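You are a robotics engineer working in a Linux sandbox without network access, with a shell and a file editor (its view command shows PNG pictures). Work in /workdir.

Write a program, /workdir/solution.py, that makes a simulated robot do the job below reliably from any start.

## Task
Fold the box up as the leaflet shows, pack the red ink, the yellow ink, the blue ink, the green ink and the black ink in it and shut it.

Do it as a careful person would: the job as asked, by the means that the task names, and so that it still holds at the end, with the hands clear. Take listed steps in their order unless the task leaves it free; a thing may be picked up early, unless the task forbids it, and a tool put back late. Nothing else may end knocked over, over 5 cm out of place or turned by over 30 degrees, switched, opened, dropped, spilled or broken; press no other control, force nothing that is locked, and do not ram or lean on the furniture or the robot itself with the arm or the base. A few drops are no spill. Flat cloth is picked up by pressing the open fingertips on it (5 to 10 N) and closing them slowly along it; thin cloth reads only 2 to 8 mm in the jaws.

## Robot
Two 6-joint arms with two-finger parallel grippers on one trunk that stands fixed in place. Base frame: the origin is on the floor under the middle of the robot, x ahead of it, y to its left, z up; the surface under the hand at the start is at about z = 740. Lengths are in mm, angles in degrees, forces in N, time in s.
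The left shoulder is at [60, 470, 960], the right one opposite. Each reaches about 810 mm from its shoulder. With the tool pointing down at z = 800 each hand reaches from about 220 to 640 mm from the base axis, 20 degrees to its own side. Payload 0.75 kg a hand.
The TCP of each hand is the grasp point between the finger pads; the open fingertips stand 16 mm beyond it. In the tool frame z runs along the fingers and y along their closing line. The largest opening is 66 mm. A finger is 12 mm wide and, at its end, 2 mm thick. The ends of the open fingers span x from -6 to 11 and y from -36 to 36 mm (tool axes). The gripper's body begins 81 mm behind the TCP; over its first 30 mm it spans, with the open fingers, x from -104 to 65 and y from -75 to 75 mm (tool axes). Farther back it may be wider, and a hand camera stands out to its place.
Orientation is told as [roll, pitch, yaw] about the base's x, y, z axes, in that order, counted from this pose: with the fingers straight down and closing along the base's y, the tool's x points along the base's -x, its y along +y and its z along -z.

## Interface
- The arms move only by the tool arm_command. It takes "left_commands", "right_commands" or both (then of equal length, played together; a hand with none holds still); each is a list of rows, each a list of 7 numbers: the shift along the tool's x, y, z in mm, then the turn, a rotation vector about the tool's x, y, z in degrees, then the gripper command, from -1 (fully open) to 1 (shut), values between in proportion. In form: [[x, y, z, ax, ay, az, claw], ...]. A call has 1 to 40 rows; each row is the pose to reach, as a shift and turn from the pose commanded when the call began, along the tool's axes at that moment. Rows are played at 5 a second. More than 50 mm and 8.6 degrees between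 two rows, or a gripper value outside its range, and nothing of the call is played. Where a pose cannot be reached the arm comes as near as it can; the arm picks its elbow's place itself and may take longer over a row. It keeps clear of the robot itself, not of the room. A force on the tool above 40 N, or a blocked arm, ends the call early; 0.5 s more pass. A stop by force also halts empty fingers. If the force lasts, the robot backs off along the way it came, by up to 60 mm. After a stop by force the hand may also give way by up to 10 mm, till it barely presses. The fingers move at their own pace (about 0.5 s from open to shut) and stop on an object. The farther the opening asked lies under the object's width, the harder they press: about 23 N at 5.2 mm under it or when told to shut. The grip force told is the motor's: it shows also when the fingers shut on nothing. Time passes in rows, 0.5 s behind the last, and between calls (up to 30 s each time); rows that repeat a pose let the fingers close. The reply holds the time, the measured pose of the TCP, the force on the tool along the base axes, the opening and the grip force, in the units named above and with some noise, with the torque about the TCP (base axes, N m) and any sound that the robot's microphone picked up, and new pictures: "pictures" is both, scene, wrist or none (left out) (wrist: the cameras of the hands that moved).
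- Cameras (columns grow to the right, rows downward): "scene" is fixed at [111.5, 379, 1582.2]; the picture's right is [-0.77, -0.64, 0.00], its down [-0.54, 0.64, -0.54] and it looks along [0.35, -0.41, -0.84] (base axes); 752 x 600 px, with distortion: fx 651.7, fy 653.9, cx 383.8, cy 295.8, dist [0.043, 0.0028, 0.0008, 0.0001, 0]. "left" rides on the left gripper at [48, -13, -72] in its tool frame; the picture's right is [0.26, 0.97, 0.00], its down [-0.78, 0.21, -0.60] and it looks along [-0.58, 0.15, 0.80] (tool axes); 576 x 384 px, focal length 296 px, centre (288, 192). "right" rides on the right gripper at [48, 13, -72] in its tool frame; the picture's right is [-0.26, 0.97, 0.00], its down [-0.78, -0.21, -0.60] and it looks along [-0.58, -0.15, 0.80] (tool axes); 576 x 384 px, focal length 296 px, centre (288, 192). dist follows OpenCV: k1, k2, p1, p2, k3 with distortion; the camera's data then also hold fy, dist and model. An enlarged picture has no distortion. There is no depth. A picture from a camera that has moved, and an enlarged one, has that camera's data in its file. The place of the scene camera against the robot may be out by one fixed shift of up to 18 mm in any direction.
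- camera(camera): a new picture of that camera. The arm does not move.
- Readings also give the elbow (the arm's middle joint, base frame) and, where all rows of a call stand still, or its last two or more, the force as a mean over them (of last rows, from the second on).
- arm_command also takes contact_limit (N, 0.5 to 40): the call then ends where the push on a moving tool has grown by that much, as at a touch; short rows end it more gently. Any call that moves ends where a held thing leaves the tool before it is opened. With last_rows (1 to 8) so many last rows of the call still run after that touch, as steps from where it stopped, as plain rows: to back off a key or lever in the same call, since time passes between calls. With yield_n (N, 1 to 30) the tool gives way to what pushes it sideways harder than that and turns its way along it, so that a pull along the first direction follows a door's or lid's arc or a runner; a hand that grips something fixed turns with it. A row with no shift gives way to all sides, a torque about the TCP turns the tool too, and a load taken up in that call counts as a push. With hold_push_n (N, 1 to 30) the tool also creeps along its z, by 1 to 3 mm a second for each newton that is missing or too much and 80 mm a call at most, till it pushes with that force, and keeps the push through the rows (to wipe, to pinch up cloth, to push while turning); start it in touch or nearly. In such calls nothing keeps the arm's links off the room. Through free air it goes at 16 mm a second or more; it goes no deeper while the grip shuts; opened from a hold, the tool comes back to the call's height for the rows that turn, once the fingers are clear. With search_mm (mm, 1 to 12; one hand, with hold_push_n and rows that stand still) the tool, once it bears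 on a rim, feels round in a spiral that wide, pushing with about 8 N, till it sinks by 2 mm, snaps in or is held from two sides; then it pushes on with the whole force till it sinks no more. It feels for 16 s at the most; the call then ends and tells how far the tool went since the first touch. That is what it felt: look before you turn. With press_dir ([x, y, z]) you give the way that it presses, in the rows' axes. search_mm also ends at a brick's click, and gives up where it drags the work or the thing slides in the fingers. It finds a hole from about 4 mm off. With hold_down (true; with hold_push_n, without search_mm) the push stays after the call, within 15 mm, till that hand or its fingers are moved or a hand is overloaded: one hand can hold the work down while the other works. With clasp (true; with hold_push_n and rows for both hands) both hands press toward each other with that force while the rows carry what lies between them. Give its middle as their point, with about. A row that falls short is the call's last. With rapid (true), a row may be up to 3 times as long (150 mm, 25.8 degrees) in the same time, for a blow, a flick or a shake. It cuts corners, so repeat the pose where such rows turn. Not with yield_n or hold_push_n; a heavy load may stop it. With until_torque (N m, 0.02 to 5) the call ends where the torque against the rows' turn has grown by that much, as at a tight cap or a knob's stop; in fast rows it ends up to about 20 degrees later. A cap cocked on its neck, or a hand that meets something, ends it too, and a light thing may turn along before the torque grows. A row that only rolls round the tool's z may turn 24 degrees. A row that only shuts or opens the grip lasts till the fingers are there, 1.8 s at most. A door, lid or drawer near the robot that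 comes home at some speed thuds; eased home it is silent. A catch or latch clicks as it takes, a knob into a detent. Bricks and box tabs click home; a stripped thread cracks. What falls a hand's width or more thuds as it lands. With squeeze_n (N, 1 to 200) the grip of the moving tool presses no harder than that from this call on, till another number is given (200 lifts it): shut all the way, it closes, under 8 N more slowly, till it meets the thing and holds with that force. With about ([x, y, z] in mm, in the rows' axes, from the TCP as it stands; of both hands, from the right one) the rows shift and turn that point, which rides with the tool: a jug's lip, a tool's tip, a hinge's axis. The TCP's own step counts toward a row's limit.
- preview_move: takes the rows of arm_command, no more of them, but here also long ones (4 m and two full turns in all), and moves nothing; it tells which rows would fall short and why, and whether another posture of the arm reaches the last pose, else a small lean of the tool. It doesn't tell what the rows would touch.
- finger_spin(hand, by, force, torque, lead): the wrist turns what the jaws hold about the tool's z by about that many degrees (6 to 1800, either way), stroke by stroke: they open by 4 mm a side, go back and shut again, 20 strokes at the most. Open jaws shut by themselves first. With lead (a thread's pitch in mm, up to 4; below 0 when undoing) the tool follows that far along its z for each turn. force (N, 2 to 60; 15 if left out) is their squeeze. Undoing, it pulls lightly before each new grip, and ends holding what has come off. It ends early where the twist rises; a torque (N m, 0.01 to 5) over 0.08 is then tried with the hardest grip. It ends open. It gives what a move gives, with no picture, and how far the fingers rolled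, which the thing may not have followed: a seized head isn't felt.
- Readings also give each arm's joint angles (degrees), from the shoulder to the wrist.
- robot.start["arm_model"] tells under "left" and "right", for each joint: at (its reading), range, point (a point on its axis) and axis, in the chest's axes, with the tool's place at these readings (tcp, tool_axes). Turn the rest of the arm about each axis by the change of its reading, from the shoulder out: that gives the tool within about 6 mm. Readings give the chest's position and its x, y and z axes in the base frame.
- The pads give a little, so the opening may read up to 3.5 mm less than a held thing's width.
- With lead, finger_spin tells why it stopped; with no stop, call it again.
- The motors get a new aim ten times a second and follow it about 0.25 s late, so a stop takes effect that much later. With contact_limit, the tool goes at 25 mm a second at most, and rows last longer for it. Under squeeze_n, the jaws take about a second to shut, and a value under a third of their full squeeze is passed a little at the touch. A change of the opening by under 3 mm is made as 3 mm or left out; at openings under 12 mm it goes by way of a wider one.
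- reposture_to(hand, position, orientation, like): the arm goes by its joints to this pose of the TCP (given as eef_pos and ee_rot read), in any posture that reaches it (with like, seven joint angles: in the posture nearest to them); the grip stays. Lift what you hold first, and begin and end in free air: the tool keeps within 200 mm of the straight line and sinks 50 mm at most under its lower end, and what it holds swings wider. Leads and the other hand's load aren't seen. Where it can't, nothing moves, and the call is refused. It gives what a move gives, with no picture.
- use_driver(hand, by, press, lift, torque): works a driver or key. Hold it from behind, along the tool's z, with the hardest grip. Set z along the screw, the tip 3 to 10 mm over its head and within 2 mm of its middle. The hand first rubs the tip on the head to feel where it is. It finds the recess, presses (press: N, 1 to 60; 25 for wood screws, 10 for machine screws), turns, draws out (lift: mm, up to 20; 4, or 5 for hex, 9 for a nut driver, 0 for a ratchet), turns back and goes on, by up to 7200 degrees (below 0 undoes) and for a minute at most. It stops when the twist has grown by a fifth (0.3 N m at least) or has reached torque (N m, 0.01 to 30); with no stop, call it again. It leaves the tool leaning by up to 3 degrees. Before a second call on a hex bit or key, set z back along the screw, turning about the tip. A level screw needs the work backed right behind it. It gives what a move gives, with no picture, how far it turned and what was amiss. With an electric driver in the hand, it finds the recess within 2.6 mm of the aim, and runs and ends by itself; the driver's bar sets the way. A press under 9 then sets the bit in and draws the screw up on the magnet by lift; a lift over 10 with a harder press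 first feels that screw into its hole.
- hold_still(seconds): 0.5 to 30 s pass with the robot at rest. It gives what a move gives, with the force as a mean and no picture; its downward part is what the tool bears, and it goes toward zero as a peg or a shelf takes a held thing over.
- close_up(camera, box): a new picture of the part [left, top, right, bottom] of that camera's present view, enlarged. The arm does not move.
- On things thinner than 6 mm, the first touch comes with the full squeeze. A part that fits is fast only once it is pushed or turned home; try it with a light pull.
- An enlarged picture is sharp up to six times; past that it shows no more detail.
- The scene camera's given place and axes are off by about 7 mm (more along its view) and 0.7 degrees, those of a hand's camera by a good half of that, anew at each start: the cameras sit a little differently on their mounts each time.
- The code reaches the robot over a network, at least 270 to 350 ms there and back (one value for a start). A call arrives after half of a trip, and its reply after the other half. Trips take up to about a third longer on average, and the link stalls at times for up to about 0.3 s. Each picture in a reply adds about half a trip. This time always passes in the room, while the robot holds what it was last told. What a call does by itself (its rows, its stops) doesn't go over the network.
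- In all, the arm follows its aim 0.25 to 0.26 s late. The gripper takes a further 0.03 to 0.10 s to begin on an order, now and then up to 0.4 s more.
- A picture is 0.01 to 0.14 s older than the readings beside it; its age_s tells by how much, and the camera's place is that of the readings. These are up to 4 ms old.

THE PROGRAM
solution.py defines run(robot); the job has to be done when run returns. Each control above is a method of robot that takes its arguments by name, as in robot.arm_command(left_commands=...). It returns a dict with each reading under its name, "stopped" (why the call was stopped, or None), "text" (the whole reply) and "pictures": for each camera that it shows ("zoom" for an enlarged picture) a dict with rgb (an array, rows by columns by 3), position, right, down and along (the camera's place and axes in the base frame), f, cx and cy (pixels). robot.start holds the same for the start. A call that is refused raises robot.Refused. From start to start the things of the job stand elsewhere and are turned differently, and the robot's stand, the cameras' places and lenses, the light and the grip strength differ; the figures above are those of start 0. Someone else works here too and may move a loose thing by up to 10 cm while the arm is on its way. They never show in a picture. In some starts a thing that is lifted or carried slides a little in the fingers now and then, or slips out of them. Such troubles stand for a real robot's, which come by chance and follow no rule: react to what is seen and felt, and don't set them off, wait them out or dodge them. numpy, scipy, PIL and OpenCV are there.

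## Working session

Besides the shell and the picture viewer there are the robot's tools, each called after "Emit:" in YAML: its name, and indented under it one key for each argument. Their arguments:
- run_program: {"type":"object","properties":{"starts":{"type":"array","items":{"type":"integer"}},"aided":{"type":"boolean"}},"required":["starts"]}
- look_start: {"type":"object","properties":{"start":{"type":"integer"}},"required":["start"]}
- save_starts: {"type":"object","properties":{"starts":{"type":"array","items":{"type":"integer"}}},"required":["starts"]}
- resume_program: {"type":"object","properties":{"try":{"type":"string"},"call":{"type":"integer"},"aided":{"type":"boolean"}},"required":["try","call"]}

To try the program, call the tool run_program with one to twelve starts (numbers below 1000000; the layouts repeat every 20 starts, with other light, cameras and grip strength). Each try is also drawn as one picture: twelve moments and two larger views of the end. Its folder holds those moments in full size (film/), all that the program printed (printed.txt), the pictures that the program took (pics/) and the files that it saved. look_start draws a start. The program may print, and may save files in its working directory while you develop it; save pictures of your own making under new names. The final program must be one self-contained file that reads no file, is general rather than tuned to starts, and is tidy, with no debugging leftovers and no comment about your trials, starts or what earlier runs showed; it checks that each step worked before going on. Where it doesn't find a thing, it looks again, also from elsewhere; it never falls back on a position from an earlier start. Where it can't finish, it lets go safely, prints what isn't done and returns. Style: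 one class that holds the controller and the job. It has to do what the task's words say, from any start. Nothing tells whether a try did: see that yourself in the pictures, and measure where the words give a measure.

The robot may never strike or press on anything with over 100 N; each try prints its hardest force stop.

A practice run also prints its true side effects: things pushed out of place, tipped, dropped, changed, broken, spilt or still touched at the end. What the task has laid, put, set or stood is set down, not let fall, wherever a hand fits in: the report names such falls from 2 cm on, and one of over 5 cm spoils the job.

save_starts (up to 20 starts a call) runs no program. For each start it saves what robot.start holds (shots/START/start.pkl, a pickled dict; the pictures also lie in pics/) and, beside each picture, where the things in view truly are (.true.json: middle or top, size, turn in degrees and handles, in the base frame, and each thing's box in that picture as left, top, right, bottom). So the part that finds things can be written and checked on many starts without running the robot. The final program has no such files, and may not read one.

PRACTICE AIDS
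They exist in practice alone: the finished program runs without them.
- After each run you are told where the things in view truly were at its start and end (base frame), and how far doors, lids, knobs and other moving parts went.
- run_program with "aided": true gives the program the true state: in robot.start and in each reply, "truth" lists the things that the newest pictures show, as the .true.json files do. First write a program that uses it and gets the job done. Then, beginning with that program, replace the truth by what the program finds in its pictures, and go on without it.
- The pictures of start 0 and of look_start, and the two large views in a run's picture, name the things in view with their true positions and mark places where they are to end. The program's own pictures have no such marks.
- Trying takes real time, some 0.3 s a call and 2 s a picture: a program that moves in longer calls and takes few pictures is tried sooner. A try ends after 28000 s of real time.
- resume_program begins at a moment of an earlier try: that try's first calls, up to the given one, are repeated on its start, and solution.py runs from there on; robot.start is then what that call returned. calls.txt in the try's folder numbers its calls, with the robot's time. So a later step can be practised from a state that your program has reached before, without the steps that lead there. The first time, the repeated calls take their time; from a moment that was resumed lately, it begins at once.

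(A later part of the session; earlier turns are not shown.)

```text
Stopped: could not raise the front wall. Not done: raise the front wall; roll the front wall in till it clicks; raise the back wall; fold the near wing in; fold the far wing in; fold the flap; pack the red ink; pack the yellow ink; pack the blue ink; pack the green ink; pack the black ink; shut the lid.
END t1820 989

start 6: the program ran to its end; ended at 1400 s after 728 calls; force stops 0; side effects: none; picture: runs/052_start6/film.png
truly, at the start (base frame, mm): box middle [356.0, -140.0, 741.0], turned 168.0 degrees; red ink middle [507.0, 65.0, 750.0], turned 126.0 degrees; box inside top [356.0, -142.0, 743.0], turned 168.0 degrees; yellow ink middle [404.0, 86.0, 750.0], turned 109.0 degrees; blue ink middle [452.0, 201.0, 750.0], turned 168.0 degrees; green ink middle [271.0, 125.0, 750.0], turned 111.0 degrees; black ink middle [572.0, 141.0, 750.0], turned 136.0 degrees; box inner wall middle [386.0, 7.0, 741.0], turned to 0.0 degrees (shut 90.0, open 0.0); box wall top middle [381.0, -20.0, 741.0], turned to -0.0 degrees (shut 90.0, open 0.0); box right front ear middle [263.0, -22.0, 741.0], turned to -0.0 degrees (shut 90.0, open 0.0); box right side middle [243.0, -117.0, 741.0], turned to 0.0 degrees (shut 90.0, open 0.0); box front wall middle [375.0, -47.0, 741.0], turned to -0.0 degrees (shut 90.0, open 0.0); box back wall middle [336.0, -234.0, 741.0], turned to -0.0 degrees (shut 90.0, open 0.0); box left front ear middle [489.0, -68.0, 741.0], turned to -0.0 degrees (shut 90.0, open 0.0); box left side middle [469.0, -164.0, 741.0], turned to 0.0 degrees (shut 90.0, open 0.0); box right lid wing middle [215.0, -304.0, 741.0], turned to 0.0 degrees (shut 90.0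, open 0.0)
truly, at the end (base frame, mm): box middle [366.0, -81.0, 741.0], turned 178.0 degrees; box inside top [366.0, -82.0, 743.0], turned 178.0 degrees; box back wall middle [363.0, -153.0, 766.0], turned to 87.5 degrees (shut 90.0, open 0.0); box right back ear middle [299.0, -146.0, 766.0], turned to 89.4 degrees (shut 90.0, open 0.0); box left back ear middle [428.0, -152.0, 766.0], turned to 89.4 degrees (shut 90.0, open 0.0); box lid middle [366.0, -88.0, 787.0], turned to 95.0 degrees (shut 90.0, open 0.0); box right lid wing middle [279.0, -82.0, 768.0], turned to 87.8 degrees (shut 90.0, open 0.0); box right side middle [275.0, -77.0, 766.0], turned to 89.7 degrees (shut 90.0, open 0.0); box left lid wing middle [454.0, -89.0, 768.0], turned to 88.1 degrees (shut 90.0, open 0.0); box left side middle [458.0, -84.0, 766.0], turned to 89.7 degrees (shut 90.0, open 0.0)
truly, parts that move: box inner wall turns from 90 (shut) to 0 (open) degrees: 0 at the start, -0.7 to 108.7 on the way, 97.5 at the end; box wall top turns from 90 (shut) to 0 (open) degrees: -0 at the start, -0.9 to 97.8 on the way, 81.5 at the end; box right front ear turns from 90 (shut) to 0 (open) degrees: -0 at the start, -5.9 to 139.9 on the way, 89.6 at the end; box right side turns from 90 (shut) to 0 (open) degrees: 0 at the start, 0 to 137.4 on the way, 89.7 at the end; box front wall turns from 90 (shut) to 0 (open) degrees: -0 at the start, -0.1 to 95.4 on the way, 89.5 at the end; box back wall turns from 90 (shut) to 0 (open) degrees: -0 at the start, -0.7 to 90.5 on the way, 87.5 at the end; box left front ear turns from 90 (shut) to 0 (open) degrees: -0 at the start, -4.5 to 141.5 on the way, 89.6 at the end; box left side turns from 90 (shut) to 0 (open) degrees: 0 at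 the start, 0 to 136.7 on the way, 89.7 at the end
ack the red ink
   578 see q0.84 (365 -80 180)  e(1 -1 1)  | iw=98 bw=30
   578 carry red left 8.2 [509.1  65.9 747.1] [ 323.1 -108.7  750.1] [ 0.3 -0.2 -0.9]
   582 inks red[510  65]e2 black[575 142]e3
   584 took [-142 -152    4] F [ 6 -6  4]  d(-1 1 -1) op41/33
   595 inks red[ 322 -108]e1
   595 packed red [-0.8  0.9  0. ]
== 595 t1169 pack the yellow ink
   598 see q0.89 (367 -85 178)  e(1 -0 1)  | 
   598 carry yellow left 7.8 [404.2  85.8 747.1] [ 408.5 -114.5  750.1] [ 0.2 -0.5 -0.9]
   603 inks yellow[407  84]e0 black[577 142]e4
   605 took [ -31 -171    8] F [ 4 -3  4]  d(-1 0 -1) op41/34
   616 inks yellow[ 409 -115]e2
   616 packed yellow [ 0.6 -0.9  0. ]
== 616 t1202 pack the blue ink
   619 see q0.91 (367 -84 178)  e(1 -1 1)  | 
   619 carry blue left 8.6 [450.4 202.1 747.1] [325.4 -56.4 750.1] [ 0.1 -0.1 -1. ]
   624 inks blue[454 201]e2 black[576 142]e3
   626 took [ -72 -290    7] F [-3  2 11]  d(-1 1 -1) op41/33
   637 inks red[ 323 -108]e1 blue[325 -54]e2
   637 packed blue [0.1 2.  0. ]
== 637 t1235 pack the green ink
   640 see q0.87 (367 -84 178)  e(1 -1 1)  | 
   640 carry green right 5.4 [270.3 123.7 747.1] [410.5 -59.4 750.1] [-0.   0.3 -0.9]
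   646 inks green[272 126]e3
   648 took [ 108 -206    6] F [1 1 4]  d(-1 1 -1) op41/33
   659 inks green[410 -62]e2 black[575 145]e6
   659 packed green [-0.3 -2.8  0. ]
== 659 t1276 pack the black ink
   662 see q0.95 (368 -84 178)  e(0 -1 1)  | 
   662 carry black left 0.6 [574.9 144.8 747.1] [367.  -84.6 750.1] [ 0.3 -0.2 -0.9]
   668 inks black[575 141]e2
   670 took [-195 -237    5] F [ 2 -1  4]  d(-0 1 -1) op41/33
   681 inks yellow[ 408 -115]e2 green[407 -62]e3 black[367 -84]e2
   681 packed black [0.1 1.  0. ]
== 681 t1315 shut the lid
   690 see q0.96 (368 -84 178)  e(0 -1 1)  | 
   693 up [ -2  85 100] F [6 4 4] bw=90 lid=6 d(-0 1 -1) op60/0
   694 ajar [ 0 52 53] F [4 4 6] lid=61 fbe=90 d(-0 2 -0) op63/2
   698 see q0.90 (368 -85 178)  e(-0 -1 0)  | nbe=90
   699 at flap [ -1 -73  96] F [ 7 -7  4]  d(0 1 -0) op50/0
   700 bent [  0 -53  76] F [  7 -10   5] flap=118 lid=63 d(0 1 -0) op50/0
   701 tuck 70 [ -1 -53  68] F [ 0 -2  3] bw=87 lid=72 d(0 1 -0) op50/0
   702 tuck 79 [  0 -58  55] F [ 0 -2  3] flap=114 lid=81 d(0 1 -0) op50/0
   703 off [   0 -105   87] F [-6  7 -6] flap=92 d(-1 -0 -0) op50/0
   707 see q0.91 (369 -84 178) flap:96 e(0 -1 0)  | 
   708 down [ 0 50 28] F [5 4 8] flap=86 lid=94 d(-0 1 -0) op64/2
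   716 see q0.90 (369 -82 178) lid:91 e(0 -1 0)  | 
END t1400 728

start 7: the program ran to its end; ended at 1588 s after 855 calls; force stops 0; side effects: none; picture: runs/052_start7/film.png
truly, at the start (base frame, mm): box middle [391.0, -185.0, 741.0], turned -165.0 degrees; red ink middle [510.0, 48.0, 750.0], turned -94.0 degrees; box inside top [392.0, -186.0, 743.0], turned -165.0 degrees; yellow ink middle [519.0, 167.0, 750.0], turned 17.0 degrees; blue ink middle [447.0, 61.0, 750.0], turned 88.0 degrees; green ink middle [654.0, 96.0, 750.0], turned -165.0 degrees; black ink middle [309.0, 82.0, 750.0], turned 43.0 degrees; box front wall middle [366.0, -92.0, 741.0], turned to -0.0 degrees (shut 90.0, open 0.0); box right front ear middle [254.0, -121.0, 741.0], turned to -0.0 degrees (shut 90.0, open 0.0); box wall top middle [358.0, -66.0, 741.0], turned to -0.0 degrees (shut 90.0, open 0.0); box right side middle [280.0, -215.0, 741.0], turned to 0.0 degrees (shut 90.0, open 0.0); box inner wall middle [351.0, -40.0, 741.0], turned to 0.0 degrees (shut 90.0, open 0.0); box back wall middle [417.0, -277.0, 741.0], turned to -0.0 degrees (shut 90.0, open 0.0); box right back ear middle [305.0, -307.0, 741.0], turned to 0.0 degrees (shut 90.0, open 0.0); box left front ear middle [477.0, -60.0, 741.0], turned to -0.0 degrees (shut 90.0, open 0.0); box left side middle [503.0, -154.0, 741.0], turned to 0.0 degrees (shut 90.0, open 0.0)
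truly, at the end (base frame, mm): box middle [326.0, -200.0, 741.0], turned -164.0 degrees; red ink middle [321.0, -101.0, 750.0], turned -146.0 degrees; box inside top [327.0, -201.0, 743.0], turned -164.0 degrees; yellow ink middle [519.0, 167.0, 750.0], turned 17.0 degrees; blue ink middle [447.0, 61.0, 750.0], turned 88.0 degrees; green ink middle [654.0, 96.0, 750.0], turned -165.0 degrees; black ink middle [309.0, 82.0, 750.0], turned 43.0 degrees; box wall top middle [308.0, -134.0, 790.0], turned to 80.8 degrees (shut 90.0, open 0.0); box front wall middle [307.0, -130.0, 766.0], turned to 89.5 degrees (shut 90.0, open 0.0); box inner wall middle [309.0, -137.0, 767.0], turned to 98.2 degrees (shut 90.0, open 0.0); box right front ear middle [248.0, -151.0, 766.0], turned to 89.6 degrees (shut 90.0, open 0.0); box left side middle [415.0, -175.0, 766.0], turned to 88.9 degrees (shut 90.0, open 0.0); box right side middle [238.0, -224.0, 766.0], turned to 88.9 degrees (shut 90.0, open 0.0); box lid flap middle [389.0, -424.0, 838.0], turned to 71.0 degrees (shut 90.0, open 0.0); box left back ear middle [408.0, -251.0, 766.0], turned to 83.9 degrees (shut 90.0, open 0.0); box right lid wing middle [287.0, -387.0, 808.0], turned to 85.5 degrees (shut 90.0, open 0.0)
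truly, parts that move: box front wall turns from 90 (shut) to 0 (open) degrees: -0 at the start, -3.1 to 95.5 on the way, 89.5 at the end; box right front ear turns from 90 (shut) to 0 (open) degrees: -0 at the start, -0.2 to 140.2 on the way, 89.6 at the end; box wall top turns from 90 (shut) to 0 (open) degrees: -0 at the start, -0.5 to 97.4 on the way, 80.8 at the end; box right side turns from 90 (shut) to 0 (open) degrees: 0 at the start, 0 to 131 on the way, 88.9 at the end; box inner wall turns from 90 (shut) to 0 (open) degrees: 0 at the start, -0.4 to 108.5 on the way, 98.2 at the end; box back wall turns from 90 (shut) to 0 (open) degrees: -0 at the start, -0.7 to 29.5 on the way, 29.1 at the end; box right back ear turns from 90 (shut) to 0 (open) degrees: 0 at the start, 0 to 142.8 on the way, 83.8 at the end; box left front ear turns from 90 (shut) to 0 (open) degrees: -0 at the start, -2.8 to 143.6 on the way, 89.6 at the end
1 1 1) fw+8 wt-11 | fw=43 wt=11 iw=5
== 725 t1309 roll the front wall in till it clicks
   733 see q0.79 (343 -103 180)  e(1 0 0) wt-10 | fw=39
   735 bent [ 50 -57  51] F [  8 -21  17] fw=96 nfe=119 wt=55 iw=16 fs=77 d(-1 -0 -0) op41/0
   737 eased [  50 -138   63] F [-5  8 -4] fw=54 nfe=83 wt=32 iw=6 d(-1 -0 -0) op34/0
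   738 rolled [ 50 -71  24] F [ 4 -6  7] fw=88 nfe=90 wt=97 ns=90 iw=54 fs=90 d(-1 -1 -0) op41/2
   742 pinched [ 48 -67  13] F [ 2 -6 -3] wt=72 iw=108 ffe=90 d(-1 5 -0) op8/14
   ! 743 ['heard: click, click']
   744 wiped 10 [ 47 -69   8] F [-6 16 16] wt=80 iw=100 d(-0 3 -0) op8/14
   754 see q0.92 (341 -103 180) fw:92 e(2 -2 1)  | 
== 754 t1367 raise the back wall
   761 see q0.87 (342 -104 180)  e(2 -0 1)  | 
   766 see q0.87 (341 -107 180)  e(2 0 0)  | 
   770 see q0.93 (365 -79 180)  e(1 0 1)  | 
   775 under [ -3 268  40] F [-6 -1 -7]  d(-2 -6 -1) op0/24
   777 100 [  3  41 197] F [ 7  6 -2] nbe=90 lid=12 flap=3 d(-3 -2 -1) op0/24
   782 VISION q0.92 (366 -76 180) bw:44 e(3 -0 1) bw+44 lid-12 | nbe=85
== 782 t1418 fold the near wing in
   787 VISION q0.93 (367 -77 180)  e(2 -0 1) bw+44 lid-12 | 
   789 gripped [107 179 106] F [3 2 3] lid=0 d(-2 0 -1) op2/33
   790 top [ 74 174 110] F [11  6  3] nW=143 lid=-10 flap=-13 d(-4 -1 1) op4/33
   796 VISION q0.95 (368 -77 180) bw:44 nW:86 e(2 1 0) bw+44 | nW=86 lid=-7 flap=-2
== 796 t1459 fold the far wing in
   801 VISION q0.98 (369 -76 180)  e(1 1 0) bw+44 | 
   803 gripped [-112  180  102] F [-1  2  4] lid=-1 d(-1 -1 -0) op2/32
   804 top [-65 140 134] F [-10  -4  -2] flap=-33 fW=148 d(-1 -1 1) op2/33
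   810 VISION q0.89 (369 -76 181) bw:44 fW:87 e(1 0 1) bw+44 | lid=-9 flap=-9 fW=89
== 810 t1501 fold the flap
   815 VISION q0.96 (369 -76 181)  e(1 0 1) bw+45 | 
   817 gripped [ -3 222 136] F [0 3 6] lid=-1 flap=-2 d(-1 -0 -1) op2/33
   818 top [ -3 233  62] F [ 5 10  4] flap=123 d(-1 -0 -1) op2/33
   824 VISION q0.98 (368 -76 180) bw:30 flap:72 e(1 -0 0) bw+30 | flap=71
== 824 t1538 pack the red ink
   834 see q0.90 (366 -75 180)  e(3 -2 0)  | bw=29
   834 carry red left 8.2 [511.1  48.7 747.1] [ 324.2 -103.8  750.1] [ 0.2 -0.2 -0.9]
   838 inks red[513  47]e1
   840 took [-144 -127    5] F [ 2 -1  5]  d(-3 2 -0) op40/33
   851 inks red[ 323 -100]e3
   851 packed red [-1.5  3.6  0. ]
== 851 t1583 pack the yellow ink
   855 see q0.87 (330 -199 196)  e(0 -1 0)  | 
Trying to pack the yellow ink: no hand reaches both the yellow ink and its place
== 855 t1585 find the box again
END t1585 855

start 8: the program ran to its end; ended at 1668 s after 826 calls; force stops 0; side effects: none; picture: runs/052_start8/film.png
truly, at the start (base frame, mm): box middle [389.0, -165.0, 741.0], turned -176.0 degrees; red ink middle [306.0, 88.0, 750.0], turned 9.0 degrees; box inside top [389.0, -166.0, 743.0], turned -176.0 degrees; yellow ink middle [335.0, 188.0, 750.0], turned -163.0 degrees; blue ink middle [508.0, 15.0, 750.0], turned -100.0 degrees; green ink middle [540.0, 88.0, 750.0], turned 174.0 degrees; black ink middle [483.0, 190.0, 750.0], turned -65.0 degrees; box front wall middle [382.0, -69.0, 741.0], turned to -0.0 degrees (shut 90.0, open 0.0); box right front ear middle [267.0, -75.0, 741.0], turned to -0.0 degrees (shut 90.0, open 0.0); box wall top middle [380.0, -42.0, 741.0], turned to -0.0 degrees (shut 90.0, open 0.0); box right side middle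 [273.0, -173.0, 741.0], turned to 0.0 degrees (shut 90.0, open 0.0); box inner wall middle [379.0, -15.0, 741.0], turned to 0.0 degrees (shut 90.0, open 0.0); box left front ear middle [497.0, -60.0, 741.0], turned to -0.0 degrees (shut 90.0, open 0.0); box back wall middle [395.0, -260.0, 741.0], turned to -0.0 degrees (shut 90.0, open 0.0); box right back ear middle [280.0, -268.0, 741.0], turned to 0.0 degrees (shut 90.0, open 0.0); box left side middle [504.0, -157.0, 741.0], turned to 0.0 degrees (shut 90.0, open 0.0)
truly, at the end (base frame, mm): box middle [357.0, -70.0, 741.0], turned -179.0 degrees; box inside top [357.0, -72.0, 743.0], turned -179.0 degrees; box back wall middle [358.0, -143.0, 766.0], turned to 87.6 degrees (shut 90.0, open 0.0); box right back ear middle [294.0, -140.0, 766.0], turned to 89.6 degrees (shut 90.0, open 0.0); box left back ear middle [423.0, -137.0, 766.0], turned to 89.6 degrees (shut 90.0, open 0.0); box lid middle [357.0, -77.0, 786.0], turned to 95.2 degrees (shut 90.0, open 0.0); box right lid wing middle [269.0, -77.0, 768.0], turned to 87.8 degrees (shut 90.0, open 0.0); box right side middle [265.0, -72.0, 766.0], turned to 89.7 degrees (shut 90.0, open 0.0)
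truly, parts that move: box front wall turns from 90 (shut) to 0 (open) degrees: -0 at the start, -0.2 to 93.5 on the way, 89.5 at the end; box right front ear turns from 90 (shut) to 0 (open) degrees: -0 at the start, -3.5 to 140.7 on the way, 89.6 at the end; box wall top turns from 90 (shut) to 0 (open) degrees: -0 at the start, -0.8 to 89.4 on the way, 79.6 at the end; box right side turns from 90 (shut) to 0 (open) degrees: 0 at the start, 0 to 136.2 on the way, 89.7 at the end; box inner wall turns from 90 (shut) to 0 (open) degrees: 0 at the start, -0.9 to 108.6 on the way, 99.4 at the end; box left front ear turns from 90 (shut) to 0 (open) degrees: -0 at the start, -3.2 to 142.8 on the way, 89.6 at the end; box back wall turns from 90 (shut) to 0 (open) degrees: -0 at the start, -0.3 to 90.5 on the way, 87.6 at the end; box right back ear turns from 90 (shut) to 0 (open) degrees: 0 at the start, -3.5 to 145.4 on the way, 89.6 at the end
1 -0)  | bw=31
   678 carry red left 8.2 [316.   86.9 747.1] [ 322.8 -106.4  750.1] [ 0.2 -0.3 -0.9]
   682 inks red[317  86]e1 blue[492  46]e2
   684 took [  45 -165    7] F [0 0 6]  d(-1 1 0) op41/23
   695 inks red[ 322 -106]e1
   695 packed red [-0.8  0.5  0. ]
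== 695 t1433 pack the yellow ink
   698 see q0.83 (365 -79 181)  e(1 1 -0)  | 
   698 carry yellow left 7.7 [345.2 187.8 747.1] [ 407.6 -106.5  750.1] [ 0.2 -0.5 -0.9]
   703 inks yellow[346 187]e0 blue[492  46]e2 green[554  85]e4
   705 took [  15 -264    7] F [ 4 -5  3]  d(-1 -1 0) op41/23
   716 inks yellow[ 408 -108]e1
   716 packed yellow [ 0.  -1.1  0. ]
== 716 t1472 pack the blue ink
   719 see q0.90 (365 -77 181)  e(1 -1 -0)  | 
   719 carry blue left 6.2 [492.2  46.  747.1] [321.9 -51.5 750.1] [ 0.1 -0.1 -1. ]
   724 inks blue[491  47]e0 green[551  87]e1
   726 took [-127 -123    4] F [1 0 5]  d(-1 1 0) op41/23
   737 inks red[ 322 -106]e1 blue[322 -52]e1
   737 packed blue [-0.  -0.8  0. ]
== 737 t1507 pack the green ink
   740 see q0.85 (365 -79 181)  e(1 0 -0)  | 
   740 carry green left -0.3 [551.3  86.9 747.1] [406.8 -51.8 750.1] [ 0.3 -0.2 -0.9]
   745 inks green[552  87]e1
   747 took [-189 -162    5] F [-4  3  4]  d(-1 -0 0) op41/23
   758 inks red[ 323 -105]e1 yellow[ 408 -106]e1 green[406 -53]e0
   758 packed green [-1.  -1.2  0. ]
== 758 t1542 pack the black ink
   761 see q0.86 (366 -77 181)  e(1 1 0)  | 
   761 carry black left 0.2 [492.8 189.6 747.1] [364.8 -77.9 750.1] [ 0.3 -0.2 -0.9]
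   766 inks black[494 189]e1
   768 took [-131 -265    6] F [ 3 -1  5]  d(-1 -1 -0) op41/23
   779 inks yellow[ 409 -105]e1 green[407 -52]e2 black[364 -78]e1
   779 packed black [-1.1 -0.4  0. ]
== 779 t1578 shut the lid
   788 see q0.91 (366 -74 181)  e(1 -3 0)  | 
   791 up [ 0 86 99] F [6 5 4] bw=89 lid=6 d(-1 3 -0) op60/0
   792 ajar [-1 52 54] F [6 3 6] lid=61 fbe=90 d(-1 2 -0) op63/1
   796 see q0.87 (367 -75 181)  e(-0 -0 0)  | 
   797 at flap [  1 -71  98] F [ 6 -8  4] nbe=90 d(0 0 -0) op50/0
   798 bent [  0 -52  78] F [  6 -11   4] flap=118 lid=63 d(0 0 -0) op50/0
   799 tuck 70 [ -1 -52  70] F [-2  0  3] lid=70 d(0 0 -0) op50/0
   800 tuck 79 [  0 -56  58] F [-1  0  3] bw=86 flap=113 lid=79 d(0 0 -0) op50/0
   801 off [   1 -104   86] F [-6  7 -6] flap=92 d(0 -1 -0) op50/0
   805 see q0.92 (367 -73 181) flap:101 e(-1 -1 0) nbe-11 flap+9 | 
   806 down [-1 51 28] F [6 5 9] flap=86 lid=94 d(0 0 -0) op64/2
   814 see q0.90 (366 -70 182) lid:99 e(1 -2 1) bw-5 nbe-11 | 
END t1668 826

start 9: the program ran to its end; ended at 1536 s after 826 calls; force stops 0; side effects: none; picture: runs/052_start9/film.png
truly, at the start (base frame, mm): box middle [436.0, -200.0, 741.0], turned -164.0 degrees; red ink middle [318.0, 92.0, 750.0], turned -92.0 degrees; box inside top [437.0, -201.0, 743.0], turned -164.0 degrees; yellow ink middle [375.0, 18.0, 750.0], turned -112.0 degrees; blue ink middle [501.0, 179.0, 750.0], turned -119.0 degrees; green ink middle [392.0, 104.0, 750.0], turned -10.0 degrees; black ink middle [520.0, 98.0, 750.0], turned -48.0 degrees; box right front ear middle [299.0, -137.0, 741.0], turned to -0.0 degrees (shut 90.0, open 0.0); box front wall middle [410.0, -108.0, 741.0], turned to -0.0 degrees (shut 90.0, open 0.0); box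 wall top middle [403.0, -81.0, 741.0], turned to -0.0 degrees (shut 90.0, open 0.0); box right side middle [325.0, -231.0, 741.0], turned to 0.0 degrees (shut 90.0, open 0.0); box inner wall middle [396.0, -55.0, 741.0], turned to 0.0 degrees (shut 90.0, open 0.0); box right back ear middle [351.0, -323.0, 741.0], turned to 0.0 degrees (shut 90.0, open 0.0); box left front ear middle [521.0, -75.0, 741.0], turned to -0.0 degrees (shut 90.0, open 0.0); box back wall middle [462.0, -292.0, 741.0], turned to -0.0 degrees (shut 90.0, open 0.0); box left side middle [548.0, -169.0, 741.0], turned to 0.0 degrees (shut 90.0, open 0.0)
truly, at the end (base frame, mm): box middle [357.0, -17.0, 755.0], turned 175.0 degrees; red ink middle [318.0, 92.0, 750.0], turned -92.0 degrees; box inside top [357.0, -18.0, 757.0], turned 175.0 degrees; yellow ink middle [436.0, 47.0, 750.0], turned -105.0 degrees; blue ink middle [501.0, 179.0, 750.0], turned -119.0 degrees; green ink middle [392.0, 104.0, 750.0], turned -10.0 degrees; black ink middle [520.0, 98.0, 750.0], turned -48.0 degrees; box inner wall middle [363.0, 58.0, 823.0], turned to 80.3 degrees (shut 90.0, open 0.0); box wall top middle [365.0, 79.0, 810.0], turned to 17.6 degrees (shut 90.0, open 0.0); box front wall middle [364.0, 66.0, 786.0], turned to 51.0 degrees (shut 90.0, open 0.0); box right front ear middle [300.0, 54.0, 790.0], turned to 86.0 degrees (shut 90.0, open 0.0); box left front ear middle [429.0, 44.0, 794.0], turned to 84.7 degrees (shut 90.0, open 0.0); box lid flap middle [335.0, -285.0, 764.0], turned to 1.2 degrees (shut 90.0, open 0.0); box right side middle [265.0, -12.0, 779.0], turned to 88.4 degrees (shut 90.0, open 0.0); box left side middle [452.0, -28.0, 779.0], turned to 80.8 degrees (shut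 90.0, open 0.0); box lid middle [342.0, -201.0, 751.0], turned to 12.3 degrees (shut 90.0, open 0.0)
truly, parts that move: box right front ear turns from 90 (shut) to 0 (open) degrees: -0 at the start, -33.4 to 143 on the way, 86 at the end; box front wall turns from 90 (shut) to 0 (open) degrees: -0 at the start, -1.8 to 91.4 on the way, 51 at the end; box wall top turns from 90 (shut) to 0 (open) degrees: -0 at the start, -0.5 to 36.8 on the way, 17.6 at the end; box right side turns from 90 (shut) to 0 (open) degrees: 0 at the start, 0 to 147.9 on the way, 88.4 at the end; box inner wall turns from 90 (shut) to 0 (open) degrees: 0 at the start, -0.4 to 134.4 on the way, 80.3 at the end; box right back ear turns from 90 (shut) to 0 (open) degrees: 0 at the start, -33.4 to 138.8 on the way, 80.4 at the end; box left front ear turns from 90 (shut) to 0 (open) degrees: -0 at the start, -2.2 to 143.7 on the way, 84.7 at the end; box back wall turns from 90 (shut) to 0 (open) degrees: -0 at the start, -0.8 to 17 on the way, 4.1 at the end
fw=6 wt=10 iw=5 d(-2 0 -0) 
   724 under [94  4  3] F [6 4 3]  d(-2 0 -0) 
   725 top [ 2  4 85] F [18  9  1] fw=78 wt=19 iw=10 d(-2 -1 -0) 
   731 see q0.90 (349 -187 179) fw:53 e(1 0 0) fw+8 wt-11 | fw=45 wt=11 ns=86 iw=6
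== 731 t1354 roll the front wall in till it clicks
   740 see q0.88 (342 -101 180)  e(1 0 1)  | fw=40
   742 bent [ 51 -58  47] F [  6 -13  11] nfe=104 fw=91 wt=33 iw=57 d(-1 -0 -1) op41/0
   744 eased [  50 -139   61] F [-7  9 -5] nfe=84 fw=52 wt=17 iw=31 d(-1 -0 -1) op35/0
   745 rolled [ 50 -65  32] F [ 6 -7 14] nfe=90 fw=88 wt=35 iw=97 fs=84 d(-1 -0 -1) op41/2
   749 pinched [ 49 -60   4] F [-1  1 -7] wt=28 iw=124 ffe=90 d(-2 -5 0) op27/24
   751 wiped 10 [ 49 -61   2] F [-5 18 15]  d(-1 -8 0) op27/28
   753 wiped 16 [ 49 -61   2] F [-3  9 20]  d(-1 -8 0) op26/29
   755 wiped 22 [ 49 -60   2] F [ 0  6 26]  d(-1 -9 0) op26/27
   759 pinched [ 49 -60   8] F [-3  4 -6] wt=25 iw=128 d(1 -10 0) op26/27
   761 wiped 10 [ 49 -60   2] F [-1  8 20]  d(-1 -11 0) op26/26
   763 wiped 16 [ 49 -61   2] F [ 2 -1 22]  d(-1 -11 0) op26/26
   765 wiped 22 [ 49 -61   2] F [ 3 -2 26]  d(-1 -11 0) op26/26
   769 pinched [ 50 -60  12] F [  5 -10  -5] iw=131 d(-2 -10 0) op26/25
   771 wiped 10 [ 49 -61   2] F [-4 10 18] wt=22 d(-3 -11 0) op25/25
   773 wiped 16 [ 49 -61   2] F [-3 10 22] ns=89 d(-3 -11 0) op25/25
   775 wiped 22 [ 49 -61   2] F [-4 13 30]  d(-3 -11 0) op25/25
   779 pinched [ 49 -61   9] F [ 0  0 -7]  d(0 -10 0) op25/25
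   781 wiped 10 [ 50 -61   2] F [ 1  1 22]  d(-1 -11 0) op25/24
   783 wiped 16 [ 49 -61   2] F [-2  9 26]  d(-1 -11 0) op25/24
   785 wiped 22 [ 49 -61   2] F [ 3  0 28]  d(-1 -11 0) op25/24
   ! 790 ['stopped in row 5 (left hand): the held thing left the tool; the commanded pose is now the measured one']
Trying to roll the front wall in till it clicks: stopped in row 5 (left hand): the held thing left the tool; the commanded pose is now the measured one
== 790 t1464 find the box again
   809 VISION q0.51 (356 -18 176) fw:72 ns:87 nfe:8 nbe:79 fs:75 ffe:1 fbe:77 e(1 0 1) nfe-78 fw+21 wt-18 iw-80 ffe-84 fs-5 lid-12 fbe-5 | nfe=86 fw=51 wt=18 iw=80 ffe=85 bw=4 fs=81 lid=12 tilt 8
Trying to find the box again: the box is not seen well enough
== 809 t1498 find the box again
   826 VISION q0.50 (356 -18 176) fw:72 ns:86 nfe:0 nbe:79 fs:75 ffe:0 fbe:76 e(1 0 1) nfe-86 fw+21 wt-18 iw-80 ffe-85 fs-6 lid-12 fbe-6 |  tilt 8
Trying to find the box again: the box is not seen well enough
== 826 t1532 find the box again
END t1532 826

start 10: the program ran to its end; ended at 492 s after 250 calls; force stops 0; side effects: none; picture: runs/052_start10/film.png
truly, at the start (base frame, mm): box middle [437.0, -61.0, 741.0], turned 175.0 degrees; red ink middle [583.0, 153.0, 750.0], turned -115.0 degrees; box inside top [437.0, -63.0, 743.0], turned 175.0 degrees; yellow ink middle [396.0, 236.0, 750.0], turned -108.0 degrees; blue ink middle [318.0, 212.0, 750.0], turned 33.0 degrees; green ink middle [345.0, 116.0, 750.0], turned 12.0 degrees; black ink middle [516.0, 154.0, 750.0], turned 85.0 degrees; box right side middle [322.0, -51.0, 741.0], turned to 0.0 degrees (shut 90.0, open 0.0); box right back ear middle [313.0, -145.0, 741.0], turned to 0.0 degrees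 (shut 90.0, open 0.0); box right front ear middle [331.0, 46.0, 741.0], turned to -0.0 degrees (shut 90.0, open 0.0); box back wall middle [428.0, -157.0, 741.0], turned to -0.0 degrees (shut 90.0, open 0.0); box front wall middle [446.0, 34.0, 741.0], turned to -0.0 degrees (shut 90.0, open 0.0); box right lid wing middle [315.0, -240.0, 741.0], turned to 0.0 degrees (shut 90.0, open 0.0); box wall top middle [448.0, 62.0, 741.0], turned to -0.0 degrees (shut 90.0, open 0.0); box inner wall middle [451.0, 88.0, 741.0], turned to 0.0 degrees (shut 90.0, open 0.0); box lid middle [420.0, -247.0, 741.0], turned to -0.0 degrees (shut 90.0, open 0.0)
truly, at the end (base frame, mm): box middle [433.0, -175.0, 741.0], turned -179.0 degrees; red ink middle [583.0, 153.0, 750.0], turned -115.0 degrees; box inside top [433.0, -177.0, 743.0], turned -179.0 degrees; yellow ink middle [396.0, 236.0, 750.0], turned -108.0 degrees; blue ink middle [318.0, 212.0, 750.0], turned 33.0 degrees; green ink middle [328.0, 119.0, 750.0], turned 11.0 degrees; black ink middle [516.0, 154.0, 750.0], turned 85.0 degrees; box right lid wing middle [331.0, -366.0, 742.0], turned to 0.6 degrees (shut 90.0, open 0.0); box lid flap middle [438.0, -447.0, 742.0], turned to 0.5 degrees (shut 90.0, open 0.0); box lid middle [436.0, -361.0, 741.0], turned to 0.0 degrees (shut 90.0, open 0.0); box right back ear middle [363.0, -248.0, 771.0], turned to 83.7 degrees (shut 90.0, open 0.0); box back wall middle [435.0, -271.0, 741.0], turned to -0.0 degrees (shut 90.0, open 0.0); box left lid wing middle [541.0, -362.0, 742.0], turned to 0.8 degrees (shut 90.0, open 0.0); box right side middle [336.0, -177.0, 765.0], turned to 77.2 degrees (shut 90.0, open 0.0); box left back ear middle [531.0, -269.0,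 765.0], turned to -0.9 degrees (shut 90.0, open 0.0); box right front ear middle [363.0, -105.0, 771.0], turned to 83.3 degrees (shut 90.0, open 0.0)
truly, parts that move: box right side turns from 90 (shut) to 0 (open) degrees: 0 at the start, 0 to 130.1 on the way, 77.2 at the end; box right back ear turns from 90 (shut) to 0 (open) degrees: 0 at the start, 0 to 142.1 on the way, 83.7 at the end; box right front ear turns from 90 (shut) to 0 (open) degrees: -0 at the start, -0 to 141.4 on the way, 83.3 at the end; box back wall turns from 90 (shut) to 0 (open) degrees: -0 at the start, -0.5 to 0.1 on the way, -0 at the end; box front wall turns from 90 (shut) to 0 (open) degrees: -0 at the start, -0.5 to 0.3 on the way, 0 at the end; box right lid wing turns from 90 (shut) to 0 (open) degrees: 0 at the start, 0 to 0.7 on the way, 0.6 at the end; box wall top turns from 90 (shut) to 0 (open) degrees: -0 at the start, -0.4 to -0 on the way, -0.1 at the end; box inner wall turns from 90 (shut) to 0 (open) degrees: 0 at the start, 0 to 0.5 on the way, 0.1 at the end
 
   118 down [59  2  1] F [ 5  1 10]  d(1 -0 -0) 
   119 in [49  0  1] F [22  6  3]  d(1 -1 -0) 
   120 pried [46 -1 18] F [22  5 -6] fs=20 d(3 -0 -1) 
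   122 popped [62  5  5] F [-6 -4  3] fs=6 d(3 -0 -2) 
   123 under [48  5  3] F [17  7 -5]  d(3 -0 -2) 
   124 top [-19   4  23] F [11  4  7] fs=135 d(3 -0 -2) 
   130 see q0.81 (360 -182 179) fs:81 e(-1 0 1)  | fs=81
== 130 t246 stand the near side up
   135 see q0.91 (416 -183 177)  e(0 -0 1)  | 
   141 see q0.93 (416 -184 177)  e(0 0 1)  | 
   142 down [55  2  1] F [ 2 -1 15]  d(-0 -0 -1) 
   143 in [48  1  1] F [12  3  0]  d(-1 -0 0) 
   144 pried [45  0 19] F [10  2 -9] ns=22 d(-2 -1 1) 
   146 popped [60 -3  4] F [-1 -1  4] ns=7 d(-3 -1 1) 
   147 under [48 -1  3] F [9 6 4]  d(-3 -1 1) 
   148 top [-8  0 18] F [12  5 10] ns=120 d(-10 -5 4) 
   154 see q0.92 (427 -179 182) ns:76 e(-0 -0 1)  | ns=77
== 154 t310 fold the near back ear in
   163 see q0.94 (428 -179 182)  e(-1 -0 1)  | 
   171 see q0.94 (428 -179 182)  e(-0 -1 1)  | 
   173 ear [74 20 22] F [2 3 4] ns=68 nbe=141 d(0 1 -1) op34/0
   179 see q0.91 (428 -179 182) nbe:82 ns:66 e(-0 -1 1)  | nbe=84
== 179 t361 fold the near front ear in
   185 see q0.92 (429 -180 182)  e(-1 -0 1)  | 
   187 ear [ 74 -22  20] F [-7 -8 -4] ns=71 nfe=140 d(1 0 -1) op34/0
   193 see q0.92 (429 -180 182) nfe:83 ns:69 e(-1 -0 1)  | nfe=83
== 193 t394 straighten the near side
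   197 nudged [58  1 44] F [11  7  4] ns=92 d(1 0 -1) 
   202 see q0.97 (429 -180 182) ns:77 e(-1 -1 1)  | ns=77
== 202 t411 straighten the near side
   206 nudged [58  1 44] F [12  8  3] ns=92 d(1 1 -1) 
   211 see q0.97 (429 -180 182) ns:77 e(-0 -1 1)  | ns=77
== 211 t425 straighten the near side
   215 nudged [59 -1 45] F [10  7  3] ns=92 d(0 1 -1) 
   220 see q0.97 (429 -180 182) ns:77 e(-0 -1 1)  | ns=77
== 220 t439 straighten the near side
   224 nudged [59  0 46] F [10  7  2] ns=92 d(0 1 -1) 
   229 see q0.97 (429 -180 182) ns:77 e(-0 -1 1)  | ns=77
== 229 t453 straighten the near side
   233 nudged [60  0 44] F [8 6 4] ns=91 d(0 1 -1) 
   238 see q0.97 (429 -180 182) ns:77 e(-0 -1 1)  | ns=77
Stopped: could not straighten the near side. Not done: straighten the near side; fold the far front ear in; fold the far back ear in; raise the front wall; roll the front wall in till it clicks; raise the back wall; fold the near wing in; fold the far wing in; fold the flap; pack the red ink; pack the yellow ink; pack the blue ink; pack the green ink; pack the black ink; shut the lid.
END t492 250

start 14: the program ran to its end; ended at 1549 s after 789 calls; force stops 0; side effects: none; picture: runs/052_start14/film.png
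truly, at the start (base frame, mm): box middle [419.0, -255.0, 741.0], turned 160.0 degrees; red ink middle [440.0, 166.0, 750.0], turned 45.0 degrees; box inside top [419.0, -256.0, 743.0], turned 160.0 degrees; yellow ink middle [312.0, 152.0, 750.0], turned -12.0 degrees; blue ink middle [446.0, 59.0, 750.0], turned 54.0 degrees; green ink middle [593.0, 135.0, 750.0], turned 21.0 degrees; black ink middle [333.0, 57.0, 750.0], turned 27.0 degrees; box right front ear middle [345.0, -123.0, 741.0], turned to -0.0 degrees (shut 90.0, open 0.0); box right side middle [311.0, -215.0, 741.0], turned to 0.0 degrees (shut 90.0, open 0.0); box front wall middle [452.0, -165.0, 741.0], turned to -0.0 degrees (shut 90.0, open 0.0); box wall top middle [462.0, -139.0, 741.0], turned to -0.0 degrees (shut 90.0, open 0.0); box inner wall middle [471.0, -114.0, 741.0], turned to -0.0 degrees (shut 90.0, open 0.0); box right back ear middle [278.0, -304.0, 741.0], turned to 0.0 degrees (shut 90.0, open 0.0); box back wall middle [386.0, -345.0, 741.0], turned to -0.0 degrees (shut 90.0, open 0.0); box left front ear middle [561.0, -203.0, 741.0], turned to -0.0 degrees (shut 90.0, open 0.0); box left side middle [528.0, -295.0, 741.0], turned to 0.0 degrees (shut 90.0, open 0.0)
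truly, at the end (base frame, mm): box middle [373.0, -73.0, 741.0], turned -179.0 degrees; box inside top [373.0, -75.0, 743.0], turned -179.0 degrees; box back wall middle [375.0, -146.0, 766.0], turned to 87.5 degrees (shut 90.0, open 0.0); box right back ear middle [310.0, -143.0, 766.0], turned to 89.6 degrees (shut 90.0, open 0.0); box left back ear middle [439.0, -140.0, 766.0], turned to 89.6 degrees (shut 90.0, open 0.0); box lid middle [373.0, -80.0, 787.0], turned to 94.8 degrees (shut 90.0, open 0.0); box right lid wing middle [285.0, -80.0, 769.0], turned to 87.8 degrees (shut 90.0, open 0.0); box right side middle [281.0, -76.0, 766.0], turned to 89.6 degrees (shut 90.0, open 0.0)
truly, parts that move: box right front ear turns from 90 (shut) to 0 (open) degrees: -0 at the start, -14.9 to 140.5 on the way, 89.6 at the end; box right side turns from 90 (shut) to 0 (open) degrees: 0 at the start, 0 to 141.7 on the way, 89.6 at the end; box front wall turns from 90 (shut) to 0 (open) degrees: -0 at the start, -0.1 to 93.3 on the way, 89.5 at the end; box wall top turns from 90 (shut) to 0 (open) degrees: -0 at the start, -0.3 to 97.3 on the way, 82 at the end; box inner wall turns from 90 (shut) to 0 (open) degrees: -0 at the start, -0 to 108.4 on the way, 97.1 at the end; box right back ear turns from 90 (shut) to 0 (open) degrees: 0 at the start, -14.9 to 142.7 on the way, 89.6 at the end; box back wall turns from 90 (shut) to 0 (open) degrees: -0 at the start, -0.9 to 90.5 on the way, 87.5 at the end; box left front ear turns from 90 (shut) to 0 (open) degrees: -0 at the start, -4.7 to 142.9 on the way, 89.6 at the end
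1259 pack the red ink
   639 see q0.87 (368 -81 181)  e(-0 -0 -0)  | iw=98 bw=26
   639 carry red left 8.2 [438.7 165.9 746.7] [ 326.1 -109.5  749.7] [ 0.3 -0.2 -0.9]
   643 inks red[439 164]e2 green[594 133]e4
   645 took [ -75 -244    5] F [ 2 -2  4]  d(0 0 0) op41/22
   656 inks red[ 325 -108]e1
   656 packed red [-1.3  1.6  0. ]
== 656 t1310 pack the yellow ink
   659 see q0.90 (368 -81 181)  e(-0 0 -0)  | 
   659 carry yellow left 7.6 [310.3 153.6 746.7] [ 410.7 -109.   749.7] [ 0.1 -0.5 -0.9]
   664 inks yellow[311 152]e1 black[332  56]e1
   666 took [  50 -232    7] F [ 2 -3  4]  d(0 -0 0) op41/22
   677 inks yellow[ 410 -108]e1
   677 packed yellow [-0.7  0.5  0. ]
== 677 t1347 pack the blue ink
   680 see q0.96 (368 -80 181)  e(0 -1 -0)  | 
   680 carry blue left 7.8 [444.9  58.7 746.7] [325.1 -54.6 749.7] [ 0.1 -0.1 -1. ]
   685 inks blue[445  57]e2
   687 took [ -80 -137    6] F [ 1 -1  6]  d(-0 1 0) op41/22
   698 inks red[ 324 -109]e2 blue[324 -54]e1
   698 packed blue [-1.3  0.4  0. ]
== 698 t1380 pack the green ink
   701 see q0.93 (368 -81 181)  e(-0 -0 -0)  | 
   701 carry green left -0.4 [594.3 132.8 746.7] [409.8 -54.  749.7] [ 0.3 -0.2 -0.9]
   706 inks green[592 133]e2
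   708 took [-228 -210    5] F [ 9 -6  3]  d(0 0 0) op41/22
   719 inks red[ 326 -106]e1 yellow[ 412 -105]e2 green[408 -58]e1
   719 packed green [-1.6 -4.2  0. ]
== 719 t1414 pack the black ink
   722 see q0.96 (370 -77 182)  e(0 0 -0)  | 
   722 carry black right 3.0 [331.6  56.  746.7] [368.7 -78.2 749.7] [ 0.1  0.2 -1. ]
   728 inks black[334  58]e4
   730 took [  31 -138    7] F [3 4 5]  d(-0 -0 0) op41/21
   741 inks yellow[ 413 -104]e3 green[410 -57]e3 black[368 -79]e3
   741 packed black [-0.5 -0.9  0. ]
== 741 t1456 shut the lid
   751 see q0.95 (369 -76 182)  e(0 -1 -0)  | 
   754 up [ 1 87 98] F [9 4 3] bw=88 lid=6 d(-0 1 0) op58/0
   755 ajar [ 1 53 52] F [7 4 7] lid=60 fbe=90 d(-0 -0 0) op62/2
   759 see q0.83 (370 -76 181)  e(-0 0 -1)  | nbe=90
   760 at flap [ -2 -72 101] F [ 5 -8  3]  d(0 -0 1) op50/0
   761 bent [ -1 -52  78] F [  6 -11   4] lid=63 flap=118 d(0 -0 1) op50/0
   762 tuck 70 [ -3 -52  70] F [1 0 3]  d(0 -0 1) op50/0
   763 tuck 79 [ -2 -56  55] F [-2  0  1] lid=81 flap=115 d(0 -0 1) op50/0
   764 off [  -2 -105   87] F [-5  6 -6] flap=92 d(-1 -0 1) op50/0
   768 see q0.91 (371 -75 182) flap:88 e(-0 -1 -0)  | 
   769 down [ 1 51 29] F [ 4  4 10] lid=94 flap=86 d(0 0 0) op62/2
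   777 see q0.90 (370 -74 181) lid:97 e(1 -0 0)  | 
END t1549 789

start 15: the program ran to its end; ended at 1339 s after 659 calls; force stops 0; side effects: none; picture: runs/052_start15/film.png
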